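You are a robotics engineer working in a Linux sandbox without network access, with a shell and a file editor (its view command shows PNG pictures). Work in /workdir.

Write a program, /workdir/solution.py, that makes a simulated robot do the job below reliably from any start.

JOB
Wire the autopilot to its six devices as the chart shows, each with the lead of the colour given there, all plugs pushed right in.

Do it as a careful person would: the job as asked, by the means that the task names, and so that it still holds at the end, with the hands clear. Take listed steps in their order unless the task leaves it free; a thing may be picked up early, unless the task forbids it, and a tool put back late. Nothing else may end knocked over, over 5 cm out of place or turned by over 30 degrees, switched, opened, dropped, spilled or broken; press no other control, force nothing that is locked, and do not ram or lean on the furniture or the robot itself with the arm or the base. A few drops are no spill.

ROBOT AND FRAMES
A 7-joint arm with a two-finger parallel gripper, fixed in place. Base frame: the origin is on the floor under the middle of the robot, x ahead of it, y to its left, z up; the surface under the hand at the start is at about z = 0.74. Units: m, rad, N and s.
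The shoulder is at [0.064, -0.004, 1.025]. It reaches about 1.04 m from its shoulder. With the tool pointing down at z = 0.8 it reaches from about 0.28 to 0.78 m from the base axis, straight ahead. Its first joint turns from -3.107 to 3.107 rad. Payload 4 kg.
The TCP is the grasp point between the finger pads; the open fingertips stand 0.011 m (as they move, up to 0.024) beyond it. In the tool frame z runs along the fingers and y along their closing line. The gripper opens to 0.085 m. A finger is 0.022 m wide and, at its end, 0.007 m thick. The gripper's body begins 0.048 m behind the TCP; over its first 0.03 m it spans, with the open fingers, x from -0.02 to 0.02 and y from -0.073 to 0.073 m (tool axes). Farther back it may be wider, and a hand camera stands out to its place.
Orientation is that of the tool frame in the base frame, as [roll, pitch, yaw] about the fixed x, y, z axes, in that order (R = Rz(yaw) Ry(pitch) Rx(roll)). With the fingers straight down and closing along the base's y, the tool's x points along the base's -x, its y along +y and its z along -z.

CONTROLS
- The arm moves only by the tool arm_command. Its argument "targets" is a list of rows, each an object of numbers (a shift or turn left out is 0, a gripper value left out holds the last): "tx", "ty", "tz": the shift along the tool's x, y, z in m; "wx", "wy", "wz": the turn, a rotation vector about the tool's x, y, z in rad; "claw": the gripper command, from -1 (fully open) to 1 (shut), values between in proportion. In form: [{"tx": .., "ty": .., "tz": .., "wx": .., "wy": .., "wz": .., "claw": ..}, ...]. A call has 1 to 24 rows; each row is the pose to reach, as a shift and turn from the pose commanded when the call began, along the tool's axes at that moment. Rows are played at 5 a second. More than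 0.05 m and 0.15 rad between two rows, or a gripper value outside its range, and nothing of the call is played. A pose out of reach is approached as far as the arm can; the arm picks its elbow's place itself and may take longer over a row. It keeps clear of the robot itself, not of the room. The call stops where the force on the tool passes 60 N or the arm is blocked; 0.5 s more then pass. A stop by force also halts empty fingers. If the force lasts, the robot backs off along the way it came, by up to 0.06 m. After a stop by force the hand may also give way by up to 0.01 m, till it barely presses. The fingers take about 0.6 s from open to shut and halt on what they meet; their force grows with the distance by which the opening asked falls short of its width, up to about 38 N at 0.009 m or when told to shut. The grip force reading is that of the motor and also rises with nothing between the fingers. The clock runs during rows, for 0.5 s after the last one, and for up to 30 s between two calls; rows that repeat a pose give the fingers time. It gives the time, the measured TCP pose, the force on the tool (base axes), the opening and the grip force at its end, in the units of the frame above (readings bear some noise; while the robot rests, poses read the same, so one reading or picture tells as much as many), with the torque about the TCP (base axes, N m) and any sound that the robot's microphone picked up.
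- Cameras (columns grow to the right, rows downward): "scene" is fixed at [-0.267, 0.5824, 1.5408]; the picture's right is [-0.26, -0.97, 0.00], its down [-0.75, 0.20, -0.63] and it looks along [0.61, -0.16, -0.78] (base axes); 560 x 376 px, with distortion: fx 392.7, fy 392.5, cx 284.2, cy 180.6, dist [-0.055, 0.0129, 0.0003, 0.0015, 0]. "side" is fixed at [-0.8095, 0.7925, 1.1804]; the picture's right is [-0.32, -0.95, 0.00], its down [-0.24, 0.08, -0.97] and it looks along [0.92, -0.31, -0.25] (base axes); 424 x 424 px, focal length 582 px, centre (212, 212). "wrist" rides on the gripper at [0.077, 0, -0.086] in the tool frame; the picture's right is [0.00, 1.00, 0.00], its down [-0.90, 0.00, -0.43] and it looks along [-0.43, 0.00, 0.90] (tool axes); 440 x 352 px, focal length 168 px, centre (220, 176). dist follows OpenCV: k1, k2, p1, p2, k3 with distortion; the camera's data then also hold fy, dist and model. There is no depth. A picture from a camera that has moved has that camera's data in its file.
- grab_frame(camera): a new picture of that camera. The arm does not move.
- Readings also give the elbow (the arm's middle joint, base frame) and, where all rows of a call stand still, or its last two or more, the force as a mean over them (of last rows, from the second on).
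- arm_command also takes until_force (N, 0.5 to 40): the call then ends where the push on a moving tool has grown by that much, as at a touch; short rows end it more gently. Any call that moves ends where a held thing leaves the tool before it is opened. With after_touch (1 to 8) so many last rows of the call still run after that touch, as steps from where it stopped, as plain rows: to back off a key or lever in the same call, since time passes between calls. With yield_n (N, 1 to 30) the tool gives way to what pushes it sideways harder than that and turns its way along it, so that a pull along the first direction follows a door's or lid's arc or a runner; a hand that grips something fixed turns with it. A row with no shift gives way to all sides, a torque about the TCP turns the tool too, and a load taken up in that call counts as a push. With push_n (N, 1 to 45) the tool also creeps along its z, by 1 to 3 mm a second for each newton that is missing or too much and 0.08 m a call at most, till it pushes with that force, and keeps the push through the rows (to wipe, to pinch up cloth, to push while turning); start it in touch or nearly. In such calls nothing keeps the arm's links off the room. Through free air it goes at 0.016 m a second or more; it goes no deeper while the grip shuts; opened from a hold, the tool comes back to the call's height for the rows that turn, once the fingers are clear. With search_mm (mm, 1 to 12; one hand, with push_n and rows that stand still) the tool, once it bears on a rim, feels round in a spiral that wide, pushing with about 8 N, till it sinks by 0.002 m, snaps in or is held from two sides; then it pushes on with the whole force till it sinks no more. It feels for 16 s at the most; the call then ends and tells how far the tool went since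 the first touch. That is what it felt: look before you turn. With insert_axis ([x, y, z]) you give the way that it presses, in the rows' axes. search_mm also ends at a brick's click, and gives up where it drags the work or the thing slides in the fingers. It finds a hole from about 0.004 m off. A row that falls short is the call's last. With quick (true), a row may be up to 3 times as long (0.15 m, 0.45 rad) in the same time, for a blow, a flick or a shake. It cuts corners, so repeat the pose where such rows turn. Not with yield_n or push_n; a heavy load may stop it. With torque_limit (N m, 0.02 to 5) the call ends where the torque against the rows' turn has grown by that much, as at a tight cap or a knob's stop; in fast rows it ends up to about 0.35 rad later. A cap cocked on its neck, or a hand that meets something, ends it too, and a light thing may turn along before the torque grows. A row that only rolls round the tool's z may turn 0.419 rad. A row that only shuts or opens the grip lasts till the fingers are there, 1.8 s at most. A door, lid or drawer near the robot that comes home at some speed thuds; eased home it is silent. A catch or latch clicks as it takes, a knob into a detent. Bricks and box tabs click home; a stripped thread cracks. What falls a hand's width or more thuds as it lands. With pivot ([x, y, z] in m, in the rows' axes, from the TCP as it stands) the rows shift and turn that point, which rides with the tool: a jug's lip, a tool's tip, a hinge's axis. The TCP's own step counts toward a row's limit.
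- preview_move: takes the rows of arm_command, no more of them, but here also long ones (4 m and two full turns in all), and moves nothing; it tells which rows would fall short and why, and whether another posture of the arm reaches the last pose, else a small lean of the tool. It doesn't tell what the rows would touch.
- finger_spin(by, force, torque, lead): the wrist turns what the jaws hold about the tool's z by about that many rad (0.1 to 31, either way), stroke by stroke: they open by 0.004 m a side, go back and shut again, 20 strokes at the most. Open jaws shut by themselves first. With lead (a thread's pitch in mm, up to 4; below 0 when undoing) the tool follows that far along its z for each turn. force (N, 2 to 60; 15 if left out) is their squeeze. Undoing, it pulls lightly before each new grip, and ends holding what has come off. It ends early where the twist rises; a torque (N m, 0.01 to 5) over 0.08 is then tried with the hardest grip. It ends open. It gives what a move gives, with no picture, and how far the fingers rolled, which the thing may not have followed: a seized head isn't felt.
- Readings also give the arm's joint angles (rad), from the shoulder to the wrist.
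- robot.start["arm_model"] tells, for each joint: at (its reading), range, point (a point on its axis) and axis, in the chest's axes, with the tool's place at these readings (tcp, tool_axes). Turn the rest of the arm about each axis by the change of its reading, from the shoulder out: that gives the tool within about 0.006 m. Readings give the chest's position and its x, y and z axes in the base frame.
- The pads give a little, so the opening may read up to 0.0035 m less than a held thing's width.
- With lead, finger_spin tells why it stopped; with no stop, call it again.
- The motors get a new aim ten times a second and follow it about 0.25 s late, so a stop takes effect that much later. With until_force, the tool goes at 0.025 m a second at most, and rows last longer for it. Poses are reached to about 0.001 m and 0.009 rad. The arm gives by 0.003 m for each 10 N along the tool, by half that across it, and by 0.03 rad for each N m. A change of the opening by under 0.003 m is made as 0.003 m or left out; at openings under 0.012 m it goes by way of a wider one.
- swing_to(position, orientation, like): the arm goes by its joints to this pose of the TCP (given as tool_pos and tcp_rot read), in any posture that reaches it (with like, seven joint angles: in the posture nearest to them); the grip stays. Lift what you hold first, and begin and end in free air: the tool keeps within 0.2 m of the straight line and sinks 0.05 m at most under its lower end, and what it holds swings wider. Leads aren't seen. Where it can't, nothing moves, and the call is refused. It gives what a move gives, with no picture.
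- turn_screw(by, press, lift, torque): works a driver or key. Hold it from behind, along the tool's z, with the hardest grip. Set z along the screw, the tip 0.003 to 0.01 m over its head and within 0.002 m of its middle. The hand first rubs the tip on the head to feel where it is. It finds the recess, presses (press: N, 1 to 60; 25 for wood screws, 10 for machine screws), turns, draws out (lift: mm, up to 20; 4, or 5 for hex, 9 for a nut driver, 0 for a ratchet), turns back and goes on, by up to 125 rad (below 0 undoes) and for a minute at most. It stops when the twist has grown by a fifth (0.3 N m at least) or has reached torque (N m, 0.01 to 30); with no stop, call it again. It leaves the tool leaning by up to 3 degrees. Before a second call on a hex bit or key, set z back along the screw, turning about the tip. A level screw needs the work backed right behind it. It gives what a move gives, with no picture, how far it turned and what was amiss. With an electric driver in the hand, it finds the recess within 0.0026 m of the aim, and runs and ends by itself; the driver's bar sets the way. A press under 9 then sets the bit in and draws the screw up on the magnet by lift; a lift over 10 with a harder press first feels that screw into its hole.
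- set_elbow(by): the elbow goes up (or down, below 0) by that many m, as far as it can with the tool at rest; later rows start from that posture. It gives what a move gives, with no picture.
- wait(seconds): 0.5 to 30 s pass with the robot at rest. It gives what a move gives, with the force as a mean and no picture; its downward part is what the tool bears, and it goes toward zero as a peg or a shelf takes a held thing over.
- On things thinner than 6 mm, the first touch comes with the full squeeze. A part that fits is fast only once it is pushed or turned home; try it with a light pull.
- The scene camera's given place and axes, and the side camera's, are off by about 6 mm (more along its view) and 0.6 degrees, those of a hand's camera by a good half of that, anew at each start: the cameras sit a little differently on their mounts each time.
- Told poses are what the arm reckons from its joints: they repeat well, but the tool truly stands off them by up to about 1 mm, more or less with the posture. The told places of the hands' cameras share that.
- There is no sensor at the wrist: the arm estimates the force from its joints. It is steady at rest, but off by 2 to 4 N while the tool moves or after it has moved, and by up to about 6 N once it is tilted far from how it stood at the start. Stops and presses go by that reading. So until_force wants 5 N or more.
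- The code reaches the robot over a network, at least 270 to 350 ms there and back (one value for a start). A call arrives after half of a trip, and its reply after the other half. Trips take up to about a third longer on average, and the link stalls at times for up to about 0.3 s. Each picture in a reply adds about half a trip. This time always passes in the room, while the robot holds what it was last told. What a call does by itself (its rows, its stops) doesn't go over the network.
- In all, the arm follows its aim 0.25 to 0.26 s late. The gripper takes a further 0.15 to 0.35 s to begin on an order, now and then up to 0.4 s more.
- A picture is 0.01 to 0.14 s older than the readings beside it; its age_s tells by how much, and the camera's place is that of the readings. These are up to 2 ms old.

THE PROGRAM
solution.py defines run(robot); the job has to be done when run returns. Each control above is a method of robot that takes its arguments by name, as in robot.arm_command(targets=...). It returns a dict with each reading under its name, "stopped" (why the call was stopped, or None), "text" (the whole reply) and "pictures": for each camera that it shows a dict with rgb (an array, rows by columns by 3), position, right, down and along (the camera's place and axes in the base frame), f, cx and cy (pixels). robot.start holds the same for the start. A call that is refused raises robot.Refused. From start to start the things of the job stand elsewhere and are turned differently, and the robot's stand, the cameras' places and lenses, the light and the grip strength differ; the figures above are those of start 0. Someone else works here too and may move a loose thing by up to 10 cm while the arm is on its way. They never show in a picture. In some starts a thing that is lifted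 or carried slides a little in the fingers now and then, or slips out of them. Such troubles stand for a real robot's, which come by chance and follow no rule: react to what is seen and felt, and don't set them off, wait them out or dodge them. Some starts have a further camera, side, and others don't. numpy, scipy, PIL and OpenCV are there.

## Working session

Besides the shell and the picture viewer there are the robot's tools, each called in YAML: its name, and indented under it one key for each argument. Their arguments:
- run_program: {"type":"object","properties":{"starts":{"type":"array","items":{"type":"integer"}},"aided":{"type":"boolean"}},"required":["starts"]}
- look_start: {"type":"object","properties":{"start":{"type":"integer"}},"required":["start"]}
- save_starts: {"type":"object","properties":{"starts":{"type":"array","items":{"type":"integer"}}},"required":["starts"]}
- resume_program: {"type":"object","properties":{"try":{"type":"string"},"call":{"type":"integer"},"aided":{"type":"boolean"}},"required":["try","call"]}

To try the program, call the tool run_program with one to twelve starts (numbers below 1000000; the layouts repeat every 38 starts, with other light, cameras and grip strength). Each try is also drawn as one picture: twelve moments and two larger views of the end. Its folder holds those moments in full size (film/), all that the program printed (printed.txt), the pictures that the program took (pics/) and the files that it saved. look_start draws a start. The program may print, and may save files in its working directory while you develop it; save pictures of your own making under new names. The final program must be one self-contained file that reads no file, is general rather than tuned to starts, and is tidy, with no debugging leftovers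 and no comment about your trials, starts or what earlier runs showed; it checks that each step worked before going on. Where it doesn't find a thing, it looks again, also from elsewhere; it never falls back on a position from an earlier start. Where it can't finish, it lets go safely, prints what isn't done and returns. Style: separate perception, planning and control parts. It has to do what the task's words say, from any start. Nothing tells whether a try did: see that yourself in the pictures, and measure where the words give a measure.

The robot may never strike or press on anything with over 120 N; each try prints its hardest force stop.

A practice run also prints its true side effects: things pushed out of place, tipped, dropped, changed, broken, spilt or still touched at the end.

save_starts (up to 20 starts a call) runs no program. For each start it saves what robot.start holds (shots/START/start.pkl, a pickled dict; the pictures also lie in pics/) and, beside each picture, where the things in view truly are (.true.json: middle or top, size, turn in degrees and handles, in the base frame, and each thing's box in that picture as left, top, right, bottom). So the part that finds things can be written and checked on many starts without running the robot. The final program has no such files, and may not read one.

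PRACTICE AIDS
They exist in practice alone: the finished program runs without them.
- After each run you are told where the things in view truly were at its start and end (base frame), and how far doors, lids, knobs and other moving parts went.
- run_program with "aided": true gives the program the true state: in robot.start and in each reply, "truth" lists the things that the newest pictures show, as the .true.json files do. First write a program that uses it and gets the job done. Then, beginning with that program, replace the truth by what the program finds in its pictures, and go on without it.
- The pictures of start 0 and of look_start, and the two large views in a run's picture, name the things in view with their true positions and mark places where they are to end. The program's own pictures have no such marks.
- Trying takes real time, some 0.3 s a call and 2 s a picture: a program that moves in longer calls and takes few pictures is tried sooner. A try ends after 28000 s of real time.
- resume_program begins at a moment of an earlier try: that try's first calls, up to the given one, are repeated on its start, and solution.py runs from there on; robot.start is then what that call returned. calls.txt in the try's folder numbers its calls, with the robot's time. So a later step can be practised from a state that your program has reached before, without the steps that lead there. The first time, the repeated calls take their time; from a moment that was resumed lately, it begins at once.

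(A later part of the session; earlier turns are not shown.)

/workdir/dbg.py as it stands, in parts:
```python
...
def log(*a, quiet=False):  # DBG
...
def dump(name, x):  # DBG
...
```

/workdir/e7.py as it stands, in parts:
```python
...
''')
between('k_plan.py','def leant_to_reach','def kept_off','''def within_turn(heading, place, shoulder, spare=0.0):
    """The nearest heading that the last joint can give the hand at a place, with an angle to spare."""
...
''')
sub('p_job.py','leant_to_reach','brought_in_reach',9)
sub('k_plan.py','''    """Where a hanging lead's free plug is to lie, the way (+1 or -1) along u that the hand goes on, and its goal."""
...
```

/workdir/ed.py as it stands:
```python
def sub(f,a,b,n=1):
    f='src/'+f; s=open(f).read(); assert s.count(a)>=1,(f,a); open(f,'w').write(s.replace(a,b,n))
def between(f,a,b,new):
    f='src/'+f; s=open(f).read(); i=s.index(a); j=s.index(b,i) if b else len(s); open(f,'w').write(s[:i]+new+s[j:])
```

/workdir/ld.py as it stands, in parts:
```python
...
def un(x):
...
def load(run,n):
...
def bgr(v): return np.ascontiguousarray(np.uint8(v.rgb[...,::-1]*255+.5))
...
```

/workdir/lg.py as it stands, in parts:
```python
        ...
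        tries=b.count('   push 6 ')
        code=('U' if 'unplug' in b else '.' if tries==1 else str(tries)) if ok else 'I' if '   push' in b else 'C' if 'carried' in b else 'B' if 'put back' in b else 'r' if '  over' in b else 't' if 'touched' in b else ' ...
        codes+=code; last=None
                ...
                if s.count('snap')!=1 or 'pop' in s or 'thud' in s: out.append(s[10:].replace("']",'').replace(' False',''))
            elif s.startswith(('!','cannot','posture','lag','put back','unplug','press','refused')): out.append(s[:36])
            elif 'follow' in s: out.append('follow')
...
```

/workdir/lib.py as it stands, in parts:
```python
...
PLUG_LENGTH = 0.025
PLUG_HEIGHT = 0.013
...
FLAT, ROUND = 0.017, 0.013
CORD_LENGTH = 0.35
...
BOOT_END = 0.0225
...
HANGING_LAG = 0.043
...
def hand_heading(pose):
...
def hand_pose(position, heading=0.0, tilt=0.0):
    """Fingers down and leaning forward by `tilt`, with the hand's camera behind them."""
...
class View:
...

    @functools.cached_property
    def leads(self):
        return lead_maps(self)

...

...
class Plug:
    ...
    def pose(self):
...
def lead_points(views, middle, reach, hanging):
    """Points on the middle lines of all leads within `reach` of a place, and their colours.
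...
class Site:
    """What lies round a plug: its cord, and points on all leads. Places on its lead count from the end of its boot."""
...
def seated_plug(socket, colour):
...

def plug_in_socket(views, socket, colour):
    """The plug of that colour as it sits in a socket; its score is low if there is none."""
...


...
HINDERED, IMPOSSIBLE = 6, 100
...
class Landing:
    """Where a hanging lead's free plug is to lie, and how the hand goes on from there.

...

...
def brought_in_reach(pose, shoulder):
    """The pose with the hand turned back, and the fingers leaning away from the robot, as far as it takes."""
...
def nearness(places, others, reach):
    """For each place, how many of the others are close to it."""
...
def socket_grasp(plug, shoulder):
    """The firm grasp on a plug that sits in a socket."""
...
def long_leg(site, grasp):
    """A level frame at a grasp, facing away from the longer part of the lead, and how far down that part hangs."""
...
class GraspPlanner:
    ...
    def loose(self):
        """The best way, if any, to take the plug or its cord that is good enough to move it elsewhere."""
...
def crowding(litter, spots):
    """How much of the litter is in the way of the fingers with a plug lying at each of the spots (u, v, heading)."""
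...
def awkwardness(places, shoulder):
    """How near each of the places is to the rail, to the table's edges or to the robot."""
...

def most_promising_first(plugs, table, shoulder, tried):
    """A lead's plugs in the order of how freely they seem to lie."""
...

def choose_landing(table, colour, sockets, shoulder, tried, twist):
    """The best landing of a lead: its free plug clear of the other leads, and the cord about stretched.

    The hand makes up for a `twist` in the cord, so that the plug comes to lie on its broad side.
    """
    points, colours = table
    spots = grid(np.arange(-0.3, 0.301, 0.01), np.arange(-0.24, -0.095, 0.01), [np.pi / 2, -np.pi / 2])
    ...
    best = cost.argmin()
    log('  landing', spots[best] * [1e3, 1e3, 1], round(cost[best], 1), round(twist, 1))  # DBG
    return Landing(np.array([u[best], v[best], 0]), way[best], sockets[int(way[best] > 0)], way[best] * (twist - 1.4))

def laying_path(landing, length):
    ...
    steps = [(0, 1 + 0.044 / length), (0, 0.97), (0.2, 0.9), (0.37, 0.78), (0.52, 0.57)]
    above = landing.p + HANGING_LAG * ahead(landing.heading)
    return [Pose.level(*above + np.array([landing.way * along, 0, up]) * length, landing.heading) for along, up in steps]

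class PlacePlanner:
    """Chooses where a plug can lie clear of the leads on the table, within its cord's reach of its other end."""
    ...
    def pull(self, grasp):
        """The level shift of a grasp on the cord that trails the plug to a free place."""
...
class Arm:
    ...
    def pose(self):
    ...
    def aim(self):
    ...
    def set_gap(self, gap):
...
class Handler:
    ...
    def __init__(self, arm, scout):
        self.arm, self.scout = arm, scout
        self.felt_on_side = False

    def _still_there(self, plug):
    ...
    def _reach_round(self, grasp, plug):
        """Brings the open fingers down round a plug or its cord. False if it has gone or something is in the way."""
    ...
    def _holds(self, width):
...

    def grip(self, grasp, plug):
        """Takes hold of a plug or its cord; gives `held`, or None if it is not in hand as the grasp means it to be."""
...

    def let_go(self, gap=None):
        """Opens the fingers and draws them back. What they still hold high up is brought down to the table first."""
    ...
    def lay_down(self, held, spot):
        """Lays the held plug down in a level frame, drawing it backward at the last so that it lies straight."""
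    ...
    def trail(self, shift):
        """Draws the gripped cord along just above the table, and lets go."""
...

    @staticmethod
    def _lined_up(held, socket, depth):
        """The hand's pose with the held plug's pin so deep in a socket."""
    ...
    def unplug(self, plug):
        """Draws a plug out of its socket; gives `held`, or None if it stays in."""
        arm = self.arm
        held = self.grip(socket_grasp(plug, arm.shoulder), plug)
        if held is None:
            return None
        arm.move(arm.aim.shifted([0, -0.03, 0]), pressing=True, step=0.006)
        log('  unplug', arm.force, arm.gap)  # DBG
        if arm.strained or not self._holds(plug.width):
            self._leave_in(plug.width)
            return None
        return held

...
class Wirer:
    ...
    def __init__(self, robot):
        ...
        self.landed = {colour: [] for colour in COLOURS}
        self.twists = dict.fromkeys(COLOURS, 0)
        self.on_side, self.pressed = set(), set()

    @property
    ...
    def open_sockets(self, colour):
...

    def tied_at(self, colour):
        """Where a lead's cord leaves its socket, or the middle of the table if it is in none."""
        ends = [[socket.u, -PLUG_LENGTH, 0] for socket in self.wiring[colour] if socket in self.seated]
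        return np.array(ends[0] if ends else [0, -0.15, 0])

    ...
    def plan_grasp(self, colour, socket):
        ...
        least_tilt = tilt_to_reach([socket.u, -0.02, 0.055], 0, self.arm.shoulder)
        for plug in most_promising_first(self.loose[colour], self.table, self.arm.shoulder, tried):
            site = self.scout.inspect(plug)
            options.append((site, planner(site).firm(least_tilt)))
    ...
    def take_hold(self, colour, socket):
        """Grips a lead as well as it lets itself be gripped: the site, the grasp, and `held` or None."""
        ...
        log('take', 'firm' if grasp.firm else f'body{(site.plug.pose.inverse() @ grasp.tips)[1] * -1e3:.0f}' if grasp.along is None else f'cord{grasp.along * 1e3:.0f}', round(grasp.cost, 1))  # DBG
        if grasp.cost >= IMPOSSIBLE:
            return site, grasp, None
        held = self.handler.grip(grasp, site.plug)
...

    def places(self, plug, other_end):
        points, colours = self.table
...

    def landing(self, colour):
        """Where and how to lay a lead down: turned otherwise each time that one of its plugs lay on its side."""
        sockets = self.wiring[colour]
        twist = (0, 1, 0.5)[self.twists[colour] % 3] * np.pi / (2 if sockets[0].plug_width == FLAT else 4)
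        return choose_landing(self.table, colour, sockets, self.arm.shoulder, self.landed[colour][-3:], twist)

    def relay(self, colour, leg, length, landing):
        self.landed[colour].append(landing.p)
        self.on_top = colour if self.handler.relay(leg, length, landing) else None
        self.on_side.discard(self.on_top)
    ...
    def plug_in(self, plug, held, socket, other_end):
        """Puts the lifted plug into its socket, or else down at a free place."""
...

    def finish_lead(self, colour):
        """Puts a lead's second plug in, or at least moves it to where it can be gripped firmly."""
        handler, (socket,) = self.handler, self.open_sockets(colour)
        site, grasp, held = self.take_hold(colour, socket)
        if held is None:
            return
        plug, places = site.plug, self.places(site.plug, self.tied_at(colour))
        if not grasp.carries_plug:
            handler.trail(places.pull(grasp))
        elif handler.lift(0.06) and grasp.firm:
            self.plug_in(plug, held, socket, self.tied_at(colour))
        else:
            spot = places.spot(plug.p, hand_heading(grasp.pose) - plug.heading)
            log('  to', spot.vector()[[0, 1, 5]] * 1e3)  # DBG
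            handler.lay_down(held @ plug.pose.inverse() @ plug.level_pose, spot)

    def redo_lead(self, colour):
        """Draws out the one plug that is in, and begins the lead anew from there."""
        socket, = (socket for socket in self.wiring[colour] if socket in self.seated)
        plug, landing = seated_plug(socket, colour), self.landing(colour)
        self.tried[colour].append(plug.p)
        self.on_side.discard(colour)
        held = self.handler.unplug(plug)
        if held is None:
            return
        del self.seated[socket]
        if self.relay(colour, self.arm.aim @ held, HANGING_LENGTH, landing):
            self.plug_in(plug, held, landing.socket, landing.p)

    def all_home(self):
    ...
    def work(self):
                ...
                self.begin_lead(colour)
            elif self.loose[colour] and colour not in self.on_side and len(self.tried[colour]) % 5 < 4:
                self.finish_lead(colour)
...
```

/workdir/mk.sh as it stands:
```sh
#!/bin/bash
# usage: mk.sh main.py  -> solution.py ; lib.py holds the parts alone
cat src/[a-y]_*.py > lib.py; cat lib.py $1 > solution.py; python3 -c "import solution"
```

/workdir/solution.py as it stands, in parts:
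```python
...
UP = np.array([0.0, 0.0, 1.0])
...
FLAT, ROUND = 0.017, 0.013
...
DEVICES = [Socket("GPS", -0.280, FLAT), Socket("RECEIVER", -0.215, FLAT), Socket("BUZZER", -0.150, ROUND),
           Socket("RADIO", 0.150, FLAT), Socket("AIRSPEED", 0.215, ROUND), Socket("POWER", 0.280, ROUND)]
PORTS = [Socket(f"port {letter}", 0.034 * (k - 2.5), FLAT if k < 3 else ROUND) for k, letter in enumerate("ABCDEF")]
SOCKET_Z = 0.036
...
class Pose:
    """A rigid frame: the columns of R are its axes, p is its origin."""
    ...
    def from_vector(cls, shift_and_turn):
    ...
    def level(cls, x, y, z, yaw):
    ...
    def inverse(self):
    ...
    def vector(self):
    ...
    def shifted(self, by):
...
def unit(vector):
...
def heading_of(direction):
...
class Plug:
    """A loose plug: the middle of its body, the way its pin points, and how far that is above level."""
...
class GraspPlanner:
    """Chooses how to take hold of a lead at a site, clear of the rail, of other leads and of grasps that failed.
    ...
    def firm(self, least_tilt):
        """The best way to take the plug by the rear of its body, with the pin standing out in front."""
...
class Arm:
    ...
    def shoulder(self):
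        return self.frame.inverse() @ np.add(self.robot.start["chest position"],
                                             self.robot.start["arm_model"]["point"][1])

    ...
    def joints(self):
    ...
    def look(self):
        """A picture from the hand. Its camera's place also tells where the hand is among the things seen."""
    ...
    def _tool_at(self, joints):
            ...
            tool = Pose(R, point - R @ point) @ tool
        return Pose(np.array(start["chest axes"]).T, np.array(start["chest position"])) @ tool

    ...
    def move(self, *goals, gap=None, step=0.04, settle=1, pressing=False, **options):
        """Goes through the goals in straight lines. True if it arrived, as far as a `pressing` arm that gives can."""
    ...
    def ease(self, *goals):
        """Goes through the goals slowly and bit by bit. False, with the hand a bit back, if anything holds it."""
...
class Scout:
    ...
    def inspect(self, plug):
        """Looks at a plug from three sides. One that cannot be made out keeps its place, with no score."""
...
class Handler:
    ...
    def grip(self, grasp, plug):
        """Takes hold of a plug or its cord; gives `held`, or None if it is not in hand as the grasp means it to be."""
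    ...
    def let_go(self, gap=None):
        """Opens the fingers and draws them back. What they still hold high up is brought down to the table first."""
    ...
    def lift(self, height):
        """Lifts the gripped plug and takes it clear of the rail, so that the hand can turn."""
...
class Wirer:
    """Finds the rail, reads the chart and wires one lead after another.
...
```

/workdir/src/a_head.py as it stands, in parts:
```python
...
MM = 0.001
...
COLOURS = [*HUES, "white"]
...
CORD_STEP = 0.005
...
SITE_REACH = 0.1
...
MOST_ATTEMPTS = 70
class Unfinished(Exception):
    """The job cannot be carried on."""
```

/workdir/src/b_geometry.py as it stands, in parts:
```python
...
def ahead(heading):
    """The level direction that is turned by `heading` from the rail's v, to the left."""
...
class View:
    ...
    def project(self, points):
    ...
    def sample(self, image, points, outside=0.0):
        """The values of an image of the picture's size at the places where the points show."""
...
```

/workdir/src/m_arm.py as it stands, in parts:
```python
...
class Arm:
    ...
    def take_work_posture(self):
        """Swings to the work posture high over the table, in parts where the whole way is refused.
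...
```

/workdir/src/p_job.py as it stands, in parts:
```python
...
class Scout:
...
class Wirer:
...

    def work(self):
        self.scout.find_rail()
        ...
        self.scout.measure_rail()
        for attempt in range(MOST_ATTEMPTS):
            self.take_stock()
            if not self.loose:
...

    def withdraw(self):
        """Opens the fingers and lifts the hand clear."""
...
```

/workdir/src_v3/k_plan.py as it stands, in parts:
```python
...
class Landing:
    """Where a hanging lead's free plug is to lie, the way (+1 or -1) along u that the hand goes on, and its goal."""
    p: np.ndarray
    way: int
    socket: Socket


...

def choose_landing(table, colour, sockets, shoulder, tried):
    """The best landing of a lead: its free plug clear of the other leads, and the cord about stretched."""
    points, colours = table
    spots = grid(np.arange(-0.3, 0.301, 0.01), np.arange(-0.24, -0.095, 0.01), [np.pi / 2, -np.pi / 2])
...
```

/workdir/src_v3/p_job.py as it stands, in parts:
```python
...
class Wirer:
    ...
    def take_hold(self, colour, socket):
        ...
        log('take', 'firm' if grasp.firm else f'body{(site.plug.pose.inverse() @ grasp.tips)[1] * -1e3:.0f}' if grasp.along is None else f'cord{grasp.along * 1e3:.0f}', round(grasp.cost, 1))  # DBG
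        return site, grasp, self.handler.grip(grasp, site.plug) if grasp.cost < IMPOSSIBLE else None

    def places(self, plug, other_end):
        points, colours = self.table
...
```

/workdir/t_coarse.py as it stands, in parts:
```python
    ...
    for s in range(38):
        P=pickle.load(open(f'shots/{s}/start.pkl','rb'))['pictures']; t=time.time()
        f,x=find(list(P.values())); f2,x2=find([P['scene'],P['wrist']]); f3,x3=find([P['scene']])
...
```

```bash
cd /workdir; cat > mkx.py <<'EOF'
# usage: mkx.py RUN script.py : builds solution.py with that run's calibration and start embedded
import sys,os,pickle,glob
from ld import *
run=sys.argv[1]; s=int(run.split('start')[1])
frame,off=un(pickle.load(open(glob.glob(f'runs/{run}/d*_cal.pkl')[0],'rb')))
st=pickle.load(open(f'shots/{s}/start.pkl','rb'))
keep={k:st[k] for k in ('arm_model','chest position','chest axes')}
keep=eval(repr(keep),{'array':lambda x,**k:x,'np':np})
head=f'''
def resumed(robot, seated):
    robot.start.update({keep!r})
    w = Wirer(robot); arm = w.arm
    arm.frame = Pose.from_vector({frame.vector().tolist()}); arm.camera_offset = Pose.from_vector({off.vector().tolist()})
    arm._side = int(np.sign(arm.joints[2]))
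    S = {{s.name[-3:].strip(): s for s in DEVICES + PORTS}}
    w.wiring = dict(blue=(S['GPS'], S['t A']), yellow=(S['VER'], S['t C']), white=(S['ZER'], S['t D']), green=(S['t B'], S['DIO']), orange=(S['t F'], S['EED']), red=(S['t E'], S['WER']))
    for c, k in seated: w.seated[w.wiring[c][k]] = c
    arm.look()
    return w, arm, w.handler, w.scout
'''
open('main.tmp','w').write(open('dbg.py').read()+head+open(sys.argv[2]).read())
os.system('./mk.sh main.tmp')
EOF
cat > x5.py <<'EOF'

def run(robot):
    w, arm, h, sc = resumed(robot, [('blue', 0)])
    site = sc.inspect(Plug('blue', np.array([-.081, -.165, .0065]), -0.6, FLAT, 0.7))
    grasp = GraspPlanner(site, arm.shoulder, w.seated, [], True).firm(0.1)
    grasp.firm = False
    held = h.grip(grasp, site.plug)
    anchor = np.array([-0.28, -0.035, SOCKET_Z])
    d = unit(np.array([0.33, -0.12, 0.0])); hd = heading_of(d)
    at = lambda s: Pose.level(*(anchor + d * s), hd) @ held.inverse()
    h.lift(0.04)
    arm.ease(at(0.27))
    for s in np.arange(0.29, 0.40, 0.02):
        ok = arm.move(at(s), step=0.0015, settle=0, until_force=5)
        log('stretch', ok, round(((arm.pose @ held).p - anchor) @ d * 1e3, 1), arm.force, arm.reply['text'][:150])
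        if not ok: break
    dump('v', arm.look())
    arm.move(arm.aim, settle=3, pressing=True); log('rest', round(((arm.pose @ held).p - anchor) @ d * 1e3, 1), arm.force, arm.gap)
    s = ((arm.pose @ held).p - anchor) @ d
    arm.move(at(s - 0.03)); log('slack', arm.force)
    dump('v', arm.look())
    arm.move(at(s - 0.03).shifted(UP * -0.022))
    h.let_go(0.03)
    p = (at(s - 0.03) @ held).p; p[2] = 0.0065
    site = sc.inspect(Plug('blue', p, hd, FLAT, 0.0))
    for t in arm.last['truth']:
        if t['name'] == 'blue plug': log(t)
EOF
ls shots | tr '\n' ' '; python3 mkx.py 023_start2 x5.py; python3 chk.py; grep -c '' solution.py
```

```text
0 1 10 11 12 13 14 15 16 17 18 19 2 20 21 22 23 24 25 26 27 28 29 3 30 31 32 33 34 35 36 37 4 5 6 7 8 9 undefined set()
unused set()
attrs? set()
1852
```

resume_program:
  try: "023_start2"
  call: 127
  aided: true

```text
start 2: the program ran to its end; ended at 323 s after 42 calls; force stops 0; side effects: none; picture: runs/024_start2/film.png
truly, at the start (base frame, m): blue lead middle [0.131, 0.472, 0.743]; blue plug middle [0.247, 0.483, 0.746], turned -74.0 degrees; blue plug middle [0.233, 0.523, 0.746], turned -75.0 degrees; yellow lead middle [0.341, 0.283, 0.743]; yellow plug middle [0.456, 0.296, 0.746], turned -70.0 degrees; yellow plug middle [0.442, 0.336, 0.746], turned -74.0 degrees; white lead middle [0.186, 0.51, 0.742]; white plug middle [0.301, 0.523, 0.746], turned -73.0 degrees; white plug middle [0.288, 0.564, 0.746], turned -73.0 degrees; green lead middle [0.431, 0.142, 0.742]; green plug middle [0.525, 0.207, 0.746], turned -66.0 degrees; green plug middle [0.542, 0.169, 0.746], turned -66.0 degrees; orange lead middle [0.319, 0.277, 0.745]; orange plug middle [0.355, 0.387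, 0.746], turned -32.0 degrees; orange plug middle [0.392, 0.365, 0.747], turned -27.0 degrees; red lead middle [0.499, 0.187, 0.747]
truly, at the end (base frame, m): blue lead middle [0.294, 0.457, 0.759]; blue plug middle [0.374, 0.282, 0.75], turned 38.0 degrees; blue plug middle [0.242, 0.623, 0.776], turned 139.0 degrees; yellow lead middle [0.341, 0.283, 0.743]; yellow plug middle [0.456, 0.296, 0.746], turned -70.0 degrees; yellow plug middle [0.442, 0.336, 0.746], turned -74.0 degrees; white lead middle [0.192, 0.498, 0.742]; white plug middle [0.303, 0.523, 0.746], turned -59.0 degrees; white plug middle [0.288, 0.564, 0.746], turned -73.0 degrees; green lead middle [0.431, 0.142, 0.742]; green plug middle [0.525, 0.207, 0.746], turned -66.0 degrees; green plug middle [0.542, 0.169, 0.746], turned -66.0 degrees; orange lead middle [0.319, 0.277, 0.745]; orange plug middle [0.355, 0.387, 0.746], turned -32.0 degrees; orange plug middle [0.392, 0.365, 0.747], turned -27.0 degrees; red lead middle [0.499, 0.187, 0.747]
```

```bash
cd /workdir; cut -c1-260 runs/024_start2/log.txt; cat > t45.py <<'EOF'
from ds import *
ims=[]
for f in sorted(glob.glob(f'runs/{sys.argv[1]}/d*_inspect.pkl')):
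    views,plug,_=un(pickle.load(open(f,'rb')))
    us=np.arange(-.12,.12,.0007); vs=np.arange(.08,-.08,-.0007)
    g=np.stack(np.meshgrid(us+plug.p[0],vs+plug.p[1]+.02),-1); g=np.concatenate([g,np.full(g.shape[:2]+(1,),.004)],-1)
    ims.append(views[1].sample(views[1].rgb,g))
for f in sorted(glob.glob(f'runs/{sys.argv[1]}/d*_v.pkl')):
    v=un(pickle.load(open(f,'rb'))); ims.append(cv2.resize(v.rgb[:290],ims[0].shape[1::-1]))
while len(ims)%4: ims.append(ims[0]*0)
im=np.vstack([np.hstack(ims[k:k+4]) for k in range(0,len(ims),4)])
cv2.imwrite('v/a.png',np.uint8(im[...,::-1]*255))
EOF
python3 t45.py 024_start2
```

```text
  elbow 0.43 0.74 [ 0.38  0.78 -1.16  2.08 -2.1  -0.91 -1.35]
      [d001_inspect]
inspect [ -80.25 -167.19   10.41] h -0.67 p -0.0 sc 0.72 TRUE [-2.3  0.3  1.4] T0 y1
  again [-0.59  0.47  0.  ] 0.01 0.71
      [d002_again]
  gap 0.0133
stretch True 290.0 [-1.77  0.63  0.5 ] t: 279.2
tool_pos: [0.3427, 0.3475, 0.7953]
tcp_rot: [3.138, 0.101, 2.007]
wrist_force: [-0.8, 1.7, 0.5]
moment: [-0.28, -0.11, 0.25]
finger_gap: 0.01
stretch True 310.6 [-0.99 -0.   -0.8 ] t: 282.9
tool_pos: [0.3509, 0.3286, 0.7954]
tcp_rot: [3.138, 0.101, 2.005]
wrist_force: [-0.7, 0.7, -0.8]
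moment: [-0.19, 0.16, 0.29]
finger_gap: 0.01
stretch True 329.8 [-0.98 -1.28 -0.6 ] t: 286.5
tool_pos: [0.36, 0.3116, 0.7954]
tcp_rot: [3.138, 0.099, 2.005]
wrist_force: [-1.6, -0.2, -0.6]
moment: [0.08, -0.07, 0.14]
finger_gap: 0.013
stretch True 350.2 [-1.84  0.42 -2.4 ] t: 290.1
tool_pos: [0.368, 0.2928, 0.7958]
tcp_rot: [-3.14, 0.098, 2.002]
wrist_force: [-1.0, 1.6, -2.4]
moment: [-0.32, -0.01, 0.26]
finger_gap: 0.01
stretch True 369.4 [-1.91 -0.36 -0.9 ] t: 293.7
tool_pos: [0.3762, 0.2754, 0.7955]
tcp_rot: [-3.14, 0.098, 2.002]
wrist_force: [-1.6, 1.1, -0.9]
moment: [-0.3, -0.02, 0.19]
finger_gap: 0.01
  stop stopped in row 11: the force on the tool changed by as much as was asked; the commanded pose now lies on the row's line, as far along as the tool got [ 9.86 -0.62 -1.75  0.26  9.   -1.52] [ 0.34  0.73 -0.62  1.9  -2.42 -0.79 -2.53]
stretch False 379.8 [-5.1   1.54 -2.6 ] t: 296.8
tool_pos: [0.3801, 0.2656, 0.7962]
tcp_rot: [3.142, 0.091, 2.005]
wrist_force: [-2.5, 4.7, -2.6]
moment: [-0.36, 0.07, 0.02]
finger_gap: 0.01
      [d003_v]
rest 380.3 [-5.45  1.75 -2.5 ] 0.013
slack [ 0.98  1.56 -0.8 ]
      [d004_v]
  elbow 0.42 0.74 [ 0.23  0.91 -0.99  1.84 -2.15 -1.05 -2.83]
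  elbow 1.17 0.77 [-0.07  0.88 -1.07  1.78 -2.19 -0.97 -0.58]
      [d005_inspect]
inspect [  51.77 -154.92   11.21] h -1.63 p 0.0 sc 0.62 TRUE [-0.7 -2.5 -0.4] T0 y176
{'name': 'blue plug', 'centre': [0.374, 0.282, 0.75], 'size': [0.017, 0.013, 0.034], 'yaw': 38.0, 'tilt': 90, 'foot_top_z': [0.74, 0.76]}
{'name': 'blue plug', 'centre': [0.242, 0.623, 0.776], 'size': [0.017, 0.013, 0.034], 'yaw': 139.0, 'tilt': 90, 'foot_top_z': [0.769, 0.783]}
```

View /workdir/v/a.png

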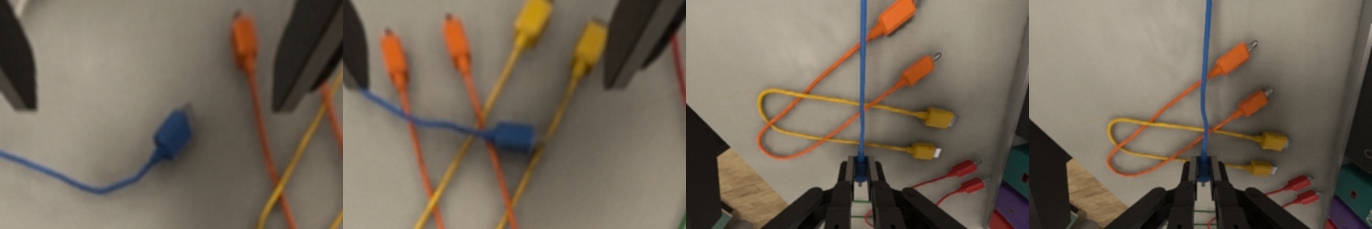

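```bash
cd /workdir; for s in 11 14 3 13; do python3 lg.py 023_start$s f | cut -c1-290; done
```

```text
023_start11 ...apeeUgUgUgU.....rr.... 1941s attempts 25
   330s yellowB #16 -114,-201,10 h1.1 true(0,0,-1 T2 y91) f14.4 b1.0 body8 5.4 gap13.2 to -84,-160 h1.1
   383s yellowB #19 -86,-160,11 h1.1 true(1,-0,-1 T5 y90) f16.7 b1.0 follow cord250 5.7 gap1.9 pull -10,40
   430s yellowB #22 -91,-160,11 h1.4 p-2 true(1,0,-1 T5 y92) f19.8 b1.0 follow cord155 5.8 gap0.0
   478s yellowB #25 -92,-160,10 h1.4 true(0,-0,-1 T3 y93) f19.3 b1.0 follow follow cord145 5.6 gap0.0
   527s yellowB L(-10,-210 < c0.1)  pop unplug [-2.18  0.95 -0.4 ] 0.0173 before true(0,1,-0 T-1 y0) | 4.3/3 5.3/10 11.8/20 OK
   619s yellowB #31 -15,-257,10 h-1.6 true(0,0,-2 T0 y-95) f2.5 b0.8 gap13.2
   666s yellowB L(30,-160 < c0.1 tw1.6)  pop unplug [-1.97  0.59  2.  ] 0.0168 before true(0,3,0 T-1 y0) | 2.5/6 4.2/14 9.1/26 OK
   767s yellowB #36 9,-182,12 h-1.6 true(-1,-1,-2 T-10 y93) f2.5 b1.0 gap13.2
   814s yellowB L(20,-120 < c0.7 tw0.8)  pop unplug [-0.76  1.07 -0.6 ] 0.0168 before true(1,3,0 T-2 y0) | 1.8/8 4.0/14 9.1/26 OK
   911s yellowB #41 -0,-125,6 h-1.2 true(0,-1,1 T0 y-81) f0.0 gap13.2
   953s yellowB L(-230,-200 > c0.8)  pop unplug [-0.92 -0.06  0.8 ] 0.0168 before true(0,3,-0 T-1 y0) | 1.4/12 3.8/15 7.6/30 OK
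   1445s orangeA L(40,-210 > c0.0) #66 -19,-206,6 h-1.4 true(0,0,0 T-2 y0) f15.8 #67 -23,-188,6 h-0.9 true(-1,1,-1 T0 y-2) f15.6 cord20 1.8 gap2.9
   1548s orangeA L(-20,-170 > c0.0) #69 297,-193,6 h-1.0 true(-1,1,-1 T0 y-0) f13.0 #70 295,-214,6 h-1.5 true(0,-0,0 T-3 y0) f15.8 body-16 1.8 gap13.2
023_start14 r....r......g.gU. 1362s attempts 17
   46s blueA L(-110,-210 < c0.0) #4 -149,-123,6 h-0.5 true(0,1,-0 T0 y-0) f6.0 b1.0 #5 -113,-145,6 h-0.5 true(0,0,-0 T0 y-0) f6.0 b1.0 cord25 2.2 gap2.9
   484s yellowA L(-40,-210 < c0.0) #23 2,-99,6 h-0.1 true(0,-1,-0 T0 y0) f6.0 b1.0 #24 47,-98,6 h-0.0 true(0,-1,-0 T0 y0) f24.7 b1.0 cord25 2.2 gap2.3
   1086s blueA L(-290,-210 > c0.4) #51 -291,-172,6 h1.1 true(-1,-1,2 T0 y151) f0.0 gap13.3
   1228s blueB #58 -265,-199,6 h2.6 true(-1,0,2 T0 y-77) f0.0 gap12.8
   1277s blueB L(-70,-210 < c0.7 tw0.8)  pop unplug [ 0.14 -0.28  0.1 ] 0.0171 before true(1,1,-0 T-1 y180) | 1.7/9 2.6/15 9.2/28 OK
023_start3 ......B..r.aa..a. 1327s attempts 18
   553s redA L(50,-180 > c0.0) #29 144,-53,6 h-0.0 f19.2 b1.0 #30 100,-52,6 h-0.1 f20.6 b1.0 cord35 2.4 gap2.3 F HELD 143,-118,239 F1,3,-8 put back 0.0023
   793s redA L(80,-210 > c0.0) #40 158,-54,10 h-0.3 p-19 f19.4 b0.2 #41 103,-52,6 h0.1 f12.5 b1.0 cord85 3.1 gap2.3
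   990s redB #47 139,-194,8 h2.6 p-9 f100.0 body0 0.4 gap13.1 to 99,-190 h1.2
   1046s redB #50 82,-192,11 h2.0 f102.5 body-0 0.4 gap18.4 to 112,-160 h1.2
   1273s whiteB #61 16,-208,9 h-1.4 p-11 true(1,0,-3 T0 y-3) f12.9 body0 0.7 gap13.1 to 56,-210 h-1.2
   1327s whiteB #64 57,-210,8 h-1.4 p-9 f0.0 press True 0.0131 ! felt AIRSPEED 0.84 True OK
023_start13 ......Br.a..... 1300s attempts 15
   578s orangeA L(-10,-180 > c0.0) #28 -13,-56,6 h-0.4 true(1,-1,-1 T0 y2) f19.4 #29 -53,-43,6 h-0.3 true(0,-0,-1 T0 y0) f4.4 b0.2 body-0 2.2 gap13.2 F HELD -14,-58,157 F-1,1,-8 put back 0.0127
   641s orangeA L(20,-210 > c0.0) #32 -14,-54,6 h-0.2 true(1,-1,-1 T0 y-0) f20.9 b1.0 #33 -52,-43,6 h-0.2 true(1,0,-1 T0 y-0) f20.9 b1.0 cord55 2.6 gap2.7
   742s orangeA L(-30,-150 > c0.3) #35 44,-217,6 h1.5 true(-1,-0,-1 T0 y-13) f0.7 ! doubt port A 0.33 0.87 OK
   855s orangeB #40 -32,-156,6 h2.2 true(-1,1,-1 T0 y-32) f100.2 body-0 0.4 gap12.7 to 8,-160 h1.2 ! doubt port A 0.36 0.86
   917s orangeB #44 8,-155,6 h1.1 true(-1,-1,1 T5 y-179) f0.0 ! doubt port A 0.36 0.87 OK
   1178s whiteA L(20,-210 < c0.0) #57 -275,-122,6 h-0.5 f0.0 ! doubt port A 0.25 0.86 OK
```

```bash
cd /workdir; cat > t46.py <<'EOF'
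from ds import *
ims=[]
for run,n,al,seated in [('022_start9',48,.12,['yellow','white','green','orange','red']),('022_start9',49,.12,['yellow','white','green','orange','red']),('022_start12',47,.085,COLOURS),('022_start12',48,.085,COLOURS),('023_start11',22,.155,COLOURS)]:
    views,plug,_=load(run,n)
    u,v,_=plug.p-0.015*ahead(plug.heading)
    site=Site(plug,*lead_points(views,[u,v],SITE_REACH,seated))
    fo=glob.glob(f'runs/{run}/d{n+1:03d}_follow.pkl')
    if fo:
        views,place=load(run,n+1); points,colours=lead_points(views,place,SITE_REACH,seated)
        keep=cKDTree(points).query(site.points)[0]>6*MM
        site=Site(plug,np.r_[site.points[keep],points],np.r_[site.colours[keep],colours])
    k=round(al/CORD_STEP)
    if k>=len(site.cord): print(run,n,'short',len(site.cord)); continue
    print(run,n,[round(c.p[2]*1e3) for c in site.cord[max(k-6,0):k+5]],site.cord[k].p*1e3)
    im=bgr(views[1])
    for j,c in enumerate(site.cord): cv2.circle(im,tuple(np.int32(views[1].project(c.p))),4 if j==k else 1,(255,0,255) if j==k else (0,0,0),1)
    ims.append(im[:260])
while len(ims)%3: ims.append(ims[0]*0)
cv2.imwrite('v/a.png',np.vstack([np.hstack(ims[k:k+3]) for k in range(0,len(ims),3)]))
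EOF
python3 t46.py
```

```text
022_start9 48 short 23
022_start9 49 [2, 3, 3, 3, 3, 3, 2] [-120.68  -98.32    2.3 ]
022_start12 47 [5, 6, 7, 12, 14, 13, 15, 16, 17] [ -58.9  -133.74   14.62]
022_start12 48 [2, 3, 3, 3, 4, 4, 5, 4] [-100.96 -125.12    4.58]
023_start11 22 [6, 7, 9, 11, 19, 25, 26, 30, 33, 35, 41] [  42.99 -149.13   26.04]
```

View /workdir/v/a.png

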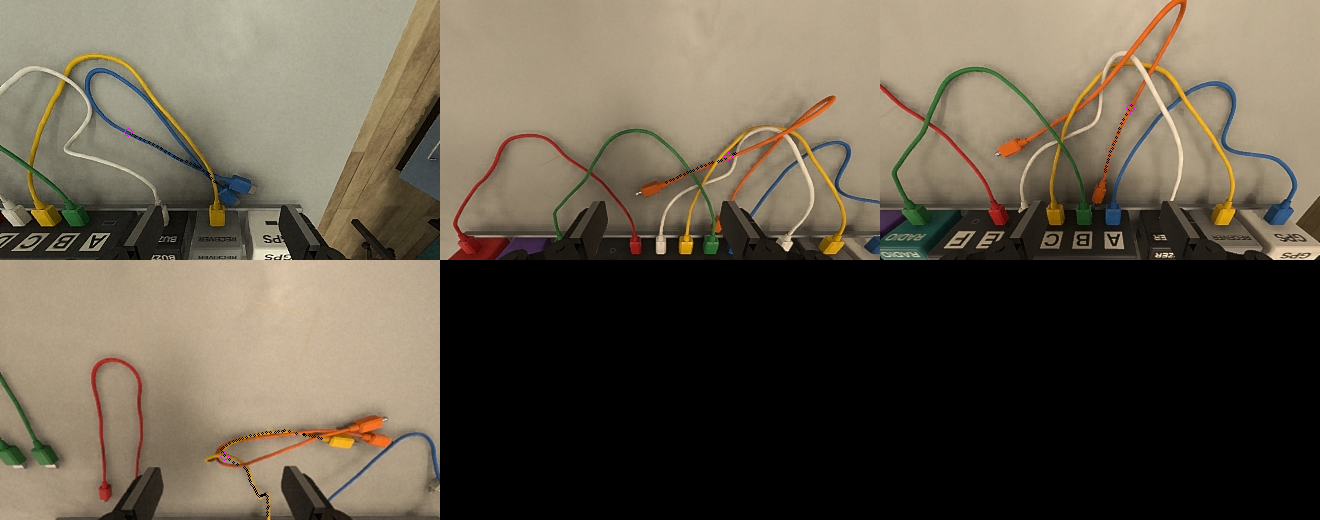

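```bash
cd /workdir; cat > e8.py <<'EOF'
from ed import *
between('k_plan.py','''    """Where a hanging lead's free plug is to lie, and how''','\n\n@functools.cache','''    """Where a hanging lead's free plug is to lie, the way (+1 or -1) along u that the hand goes on, and its goal."""
    p: np.ndarray
    way: int
    socket: Socket
''')
sub('k_plan.py','''def choose_landing(table, colour, sockets, shoulder, tried, twist):
    """The best landing of a lead: its free plug clear of the other leads, and the cord about stretched.

    The hand makes up for a `twist` in the cord, so that the plug comes to lie on its broad side.
    """
''','''def choose_landing(table, colour, sockets, shoulder, tried):
    """The best landing of a lead: its free plug clear of the other leads, and the cord about stretched."""
''')
sub('k_plan.py',", way[best] * (twist - 1.4))",")")
sub('k_plan.py',", round(twist, 1))",")")
between('k_plan.py',"    above = landing.p + HANGING_LAG","class PlacePlanner",'''    heading = -1.4 * landing.way
    above = landing.p + HANGING_LAG * ahead(heading)
    return [Pose.level(*above + np.array([landing.way * along, 0, up]) * length, heading) for along, up in steps]


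def stretching_path(socket):
    """Frames for the free plug of a lead that is in a socket: its cord nearly taut, more than taut, and lying."""
    boot = Pose.level(socket.u, -PLUG_LENGTH / 2 - BOOT_END, SOCKET_Z, 1.83 * np.sign(socket.u))
    slack, taut = (boot @ Pose.from_vector([0, 0, 0, 0.3, 0, 0]) @ Pose.level(0, CORD_LENGTH + more, 0, 0)
                   for more in (-0.005, 0.042))
    return slack, taut, boot @ Pose.level(0, CORD_LENGTH - 0.04, 0.012 - SOCKET_Z, 0)


''')
between('k_plan.py',"def most_promising_first","def choose_landing",'''def most_promising_first(plugs, table, shoulder, tried, landed):
    """A lead's plugs in the order of how freely they seem to lie.

    The end that a lead has hung from is bent, and is better held again than left to land by itself.
    """
    points, colours = table
    spots = np.array([plug.spot[:3] for plug in plugs])
    cost = crowding(cKDTree(points[colours != plugs[0].colour, :2]), spots) + awkwardness(spots, shoulder) \\
        + 2 * nearness(spots, tried, 0.02) + 2.5 * nearness(spots, landed[-1:], 0.18)
    return [plugs[k] for k in np.argsort(cost)]


''')
sub('p_job.py',"self.arm.shoulder, tried):\n            site","self.arm.shoulder, tried, self.landed[colour]):\n            site")
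sub('p_job.py',"        self.felt_on_side = False\n","")
between('p_job.py',"    def grip(self","    def let_go",'''    def holds_on_side(self, plug):
        """Whether the fingers have closed on a flat plug's broad sides, or on a square one's edges."""
        return self._holds(PLUG_HEIGHT if plug.width == FLAT else ROUND * np.sqrt(2))

    def grip(self, grasp, plug):
        """Takes hold of a plug or its cord; gives `held`, or None if it is not in hand as the grasp means it to be."""
        arm = self.arm
        if not self._reach_round(grasp, plug):
            return None
        arm.set_gap(0.0)
        log('  gap', arm.gap)  # DBG
        if not (self._holds(plug.width) or self.holds_on_side(plug) if grasp.firm else arm.holding):
            self.let_go(max(grasp.gap, arm.gap + 4 * MM))
            return None
        return Pose(grasp.pose.R.T @ plug.pose.R, (arm.pose.inverse() @ plug.p) * [1, not grasp.firm, 1])

''')
sub('p_job.py','''    @staticmethod
    def _lined_up''','''    def stretch(self, held, socket):
        """Draws the cord from a socket to the lifted plug gently taut, which takes out its kinks, and lays it down."""
        arm, (*frames, spot) = self.arm, stretching_path(socket)
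        slack, taut = (brought_in_reach(frame @ held.inverse(), arm.shoulder) for frame in frames)
        if arm.ease(brought_in_reach(hand_pose((arm.aim.p + slack.p) / 2), arm.shoulder), slack):
            arm.move(taut, step=0.002, settle=0, until_force=6)
            log('! stretch', (arm.pose.p - taut.p) * 1e3, arm.force)  # DBG
            arm.move(slack, pressing=True)
        self.lay_down(held, spot)

    @staticmethod
    def _lined_up''')
sub('p_job.py','''        self.twists = dict.fromkeys(COLOURS, 0)
        self.on_side, self.pressed = set(), set()
''','''        self.stretched, self.pressed = set(), set()
''')
between('p_job.py',"        if grasp.cost >= IMPOSSIBLE:\n            return site","    def places",'''        return site, grasp, self.handler.grip(grasp, site.plug) if grasp.cost < IMPOSSIBLE else None

''')
between('p_job.py',"    def landing(self","    def plug_in",'''    def landing(self, colour):
        return choose_landing(self.table, colour, self.wiring[colour], self.arm.shoulder, self.landed[colour][-3:])

    def relay(self, colour, leg, length, landing):
        self.landed[colour].append(landing.p)
        self.on_top = colour if self.handler.relay(leg, length, landing) else None
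        return self.on_top is not None

''')
sub('p_job.py','''        if held is None:
            return
        leg, length = long_leg(site, grasp)
''','''        if held is None:
            return
        if grasp.firm and self.handler.holds_on_side(site.plug):
            self.tried[colour].append(grasp.tips)
            self.handler.let_go(grasp.gap + 4 * MM)
            return
        leg, length = long_leg(site, grasp)
''')
between('p_job.py',"    def finish_lead","        held = self.handler.unplug(plug)",'''    def finish_lead(self, colour):
        """Puts a lead's second plug in, or at least does something about what keeps it from being gripped firmly.

        A plug that lies on its side has been rolled there by a kink in its cord.
        """
        handler, (socket,) = self.handler, self.open_sockets(colour)
        site, grasp, held = self.take_hold(colour, socket)
        if held is None:
            return
        plug, places = site.plug, self.places(site.plug, self.tied_at(colour))
        if not grasp.carries_plug:
            handler.trail(places.pull(grasp))
        elif not (handler.lift(0.06) and grasp.firm):
            spot = places.spot(plug.p, hand_heading(grasp.pose) - plug.heading)
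            log('  to', spot.vector()[[0, 1, 5]] * 1e3)  # DBG
            handler.lay_down(held @ plug.pose.inverse() @ plug.level_pose, spot)
        elif handler.holds_on_side(plug):
            handler.stretch(held, *self.filled_sockets(colour))
            self.stretched.add(colour)
        else:
            self.plug_in(plug, held, socket, self.tied_at(colour))

    def redo_lead(self, colour):
        """Draws out the one plug that is in, and begins the lead anew from there."""
        socket, = self.filled_sockets(colour)
        plug, landing = seated_plug(socket, colour), self.landing(colour)
        self.tried[colour].append(plug.p)
        self.stretched.discard(colour)
''')
sub('p_job.py','''    def tied_at(self, colour):''','''    def filled_sockets(self, colour):
        return [socket for socket in self.wiring[colour] if socket in self.seated]

    def tied_at(self, colour):''')
sub('p_job.py',"for socket in self.wiring[colour] if socket in self.seated]\n        return np.array(ends","for socket in self.filled_sockets(colour)]\n        return np.array(ends")
sub('p_job.py',"colour not in self.on_side and","colour not in self.stretched and")
sub('p_job.py','''        held = self.grip(socket_grasp(plug, arm.shoulder), plug)
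        if held is None:
            return None
''','''        held = self.grip(socket_grasp(plug, arm.shoulder), plug)
        if held is None:
            return None
''')
s=open('lg.py').read()
s=s.replace("if ok else 'I' if","if ok else 'S' if '! stretch' in b else 'I' if").replace("out.append(s[:36])","out.append(s[:64] if 'stretch' in s else s[:36])")
open('lg.py','w').write(s)
EOF
python3 e8.py; ./mk.sh dbg.py; python3 chk.py; python3 -c "
from lib import *
np.set_printoptions(precision=3,suppress=True)
for s in DEVICES[:1]+PORTS[2:4]: print([f.p for f in stretching_path(s)])"; grep -n "filled_sockets" src/p_job.py
```

```text
undefined set()
unused set()
attrs? set()
[array([ 0.039, -0.119,  0.138]), array([ 0.082, -0.131,  0.152]), array([ 0.02 , -0.114,  0.012])]
[array([ 0.302, -0.119,  0.138]), array([ 0.345, -0.131,  0.152]), array([ 0.283, -0.114,  0.012])]
[array([-0.302, -0.119,  0.138]), array([-0.345, -0.131,  0.152]), array([-0.283, -0.114,  0.012])]
364:    def filled_sockets(self, colour):
369:        ends = [[socket.u, -PLUG_LENGTH, 0] for socket in self.filled_sockets(colour)]
516:            handler.stretch(held, *self.filled_sockets(colour))
523:        socket, = self.filled_sockets(colour)
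```

```bash
cd /workdir; python3 - <<'EOF'
from ed import *
between('p_job.py',"    def work(self):","    def withdraw",'''    def advance(self, colour):
        """Takes the next step with a lead. After several in vain with its second plug, it is begun anew."""
        log(f'== {self.arm.reply["t"]:.0f}s', colour, len(self.open_sockets(colour)), len(self.tried[colour]))  # DBG
        if not self.filled_sockets(colour):
            self.begin_lead(colour)
        elif colour in self.stretched or not self.loose[colour] or len(self.tried[colour]) % 5 == 4:
            self.redo_lead(colour)
        else:
            self.finish_lead(colour)

    def work(self):
        self.scout.find_rail()
        self.arm.take_work_posture()
        self.wiring = self.scout.read_chart()
        log('wiring', {c: [s.name for s in ss] for c, ss in self.wiring.items()})  # DBG
        self.scout.measure_rail()
        for attempt in range(MOST_ATTEMPTS):  # DBG
            self.take_stock()
            if self.loose:
                self.advance(self.choose())
            elif self.all_home():
                print('attempts', attempt)  # DBG
                return
            if attempt - len(self.seated) > 17: break  # DBG
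        raise Unfinished("too many attempts failed")

''')
sub('p_job.py',"        for attempt in range(MOST_ATTEMPTS):  # DBG\n","        for attempt in range(MOST_ATTEMPTS):\n")
EOF
cat > x6.py <<'EOF'

def run(robot):
    w, arm, h, sc = resumed(robot, SEATED)
    w.on_top = COLOUR
    for k in range(5):
        w.take_stock()
        if not w.open_sockets(COLOUR): break
        w.advance(COLOUR)
EOF
(echo "SEATED=[('blue',0)]; COLOUR='blue'"; cat x6.py) > x7.py; python3 mkx.py 023_start2 x7.py; python3 chk.py; awk '$2>935 && $2<952' runs/023_start24/calls.txt; grep -n "sockets" runs/023_start24/log.txt | sed -n 11p; grep "^== " runs/023_start24/log.txt | head -12 | tr '\n' ' '
```

```text
undefined set()
unused set()
attrs? set()
488 935.4 s arm_command
489 937.8 s arm_command
490 939.8 s arm_command
491 942.0 s arm_command
492 944.4 s arm_command
493 944.9 s grab_frame
494 947.4 s arm_command
495 947.7 s grab_frame
496 950.4 s arm_command
497 950.8 s grab_frame
246:  sockets [0.57, 0.76, 0.77, 0.7, 0.51, 0.72, 0.77, 0.73, 0.78] [0.02, 0.0, 0.32]
== 50s orange 2 0 == 149s orange 1 0 == 215s green 2 0 == 330s green 1 0 == 396s white 2 0 == 509s white 1 0 == 573s blue 2 0 == 683s blue 1 0 == 751s yellow 2 0 == 847s yellow 2 1 == 950s yellow 1 0 == 985s yellow 1 2 
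```

resume_program:
  try: "023_start2"
  call: 127
  aided: true

```text
start 2: the program ran to its end; ended at 485 s after 130 calls; force stops 0; side effects: none; picture: runs/025_start2/film.png
truly, at the start (base frame, m): blue lead middle [0.131, 0.472, 0.743]; blue plug middle [0.247, 0.483, 0.746], turned -74.0 degrees; blue plug middle [0.233, 0.523, 0.746], turned -75.0 degrees; yellow lead middle [0.341, 0.283, 0.743]; yellow plug middle [0.456, 0.296, 0.746], turned -70.0 degrees; yellow plug middle [0.442, 0.336, 0.746], turned -74.0 degrees; white lead middle [0.186, 0.51, 0.742]; white plug middle [0.301, 0.523, 0.746], turned -73.0 degrees; white plug middle [0.288, 0.564, 0.746], turned -73.0 degrees; green lead middle [0.431, 0.142, 0.742]; green plug middle [0.525, 0.207, 0.746], turned -66.0 degrees; green plug middle [0.542, 0.169, 0.746], turned -66.0 degrees; orange lead middle [0.319, 0.277, 0.745]; orange plug middle [0.355, 0.387, 0.746], turned -32.0 degrees; orange plug middle [0.392, 0.365, 0.747], turned -27.0 degrees; red lead middle [0.499, 0.187, 0.747]
truly, at the end (base frame, m): blue lead middle [0.258, 0.501, 0.76]; blue plug middle [0.379, 0.486, 0.775], turned -45.0 degrees; blue plug middle [0.242, 0.624, 0.776], turned 135.0 degrees; yellow lead middle [0.341, 0.283, 0.743]; yellow plug middle [0.456, 0.296, 0.746], turned -70.0 degrees; yellow plug middle [0.442, 0.336, 0.746], turned -74.0 degrees; white lead middle [0.193, 0.492, 0.742]; white plug middle [0.3, 0.522, 0.746], turned -58.0 degrees; white plug middle [0.288, 0.563, 0.746], turned -59.0 degrees; green lead middle [0.431, 0.142, 0.742]; green plug middle [0.525, 0.207, 0.746], turned -66.0 degrees; green plug middle [0.542, 0.169, 0.746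], turned -66.0 degrees; orange lead middle [0.315, 0.284, 0.745]; orange plug middle [0.354, 0.388, 0.746], turned -30.0 degrees; orange plug middle [0.369, 0.385, 0.747], turned -23.0 degrees; red lead middle [0.499, 0.187, 0.747]
```

```bash
cd /workdir; python3 lg.py 025_start2 all | cut -c1-260; grep -n "seated\|relaxed" runs/023_start24/log.txt | head -0; python3 - <<'EOF'
import re
t=open('runs/023_start24/log.txt').read().split('== ')
print([l for l in t[10].splitlines() if 'landing' in l])
EOF
```

```text
025_start2 SU. 424s 
   255s blueB #2 -80,-167,11 h-0.7 true(-3,0,1 T0 y1) f2.5 gap13.0 F ! stretch [-10.91   2.57  -2.38] [-3.68  1.4  -2.7 ]
   329s blueB L(-110,-210 < c0.0)  pop unplug [-1.13  0.7   1.5 ] 0.0173 before true(-2,-1,1 T0 y-180) | 3.2/4 4.9/10 10.2/23 OK
   424s blueB #7 -122,-169,10 h-1.1 p-17 f0.0 OK
['  landing [-180.   -210.      1.57] 0.1 0.0']
```

```bash
cd /workdir; ./mk.sh dbg.py; python3 chk.py; rm -rf src_v5; cp -r src src_v5; tail -12 solution.py | cut -c1-80
```

```text
undefined set()
unused set()
attrs? set()
    if isinstance(x, (Pose, Plug, Socket)): return (type(x).__name__, dict(x.__d
    if isinstance(x, (list, tuple)): return [_plain(y) for y in x]  # DBG
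    return x  # DBG
def dump(name, x):  # DBG
    _N[0] += 1; pickle.dump(_plain(x), open(f'd{_N[0]:03d}_{name}.pkl', 'wb')); 
def true_plug(arm, plug):  # DBG
    best = None  # DBG
    for t in arm.last.get('truth') or []:  # DBG
        if 'plug' in t['name']:  # DBG
            p = plug.level_pose.inverse() @ (arm.frame.inverse() @ np.array(t['c
            if best is None or np.linalg.norm(p) < np.linalg.norm(best[0]): best
    return f"TRUE {np.round(best[0] * 1e3, 1)} T{best[1]['tilt'] - 90} y{np.degr
```

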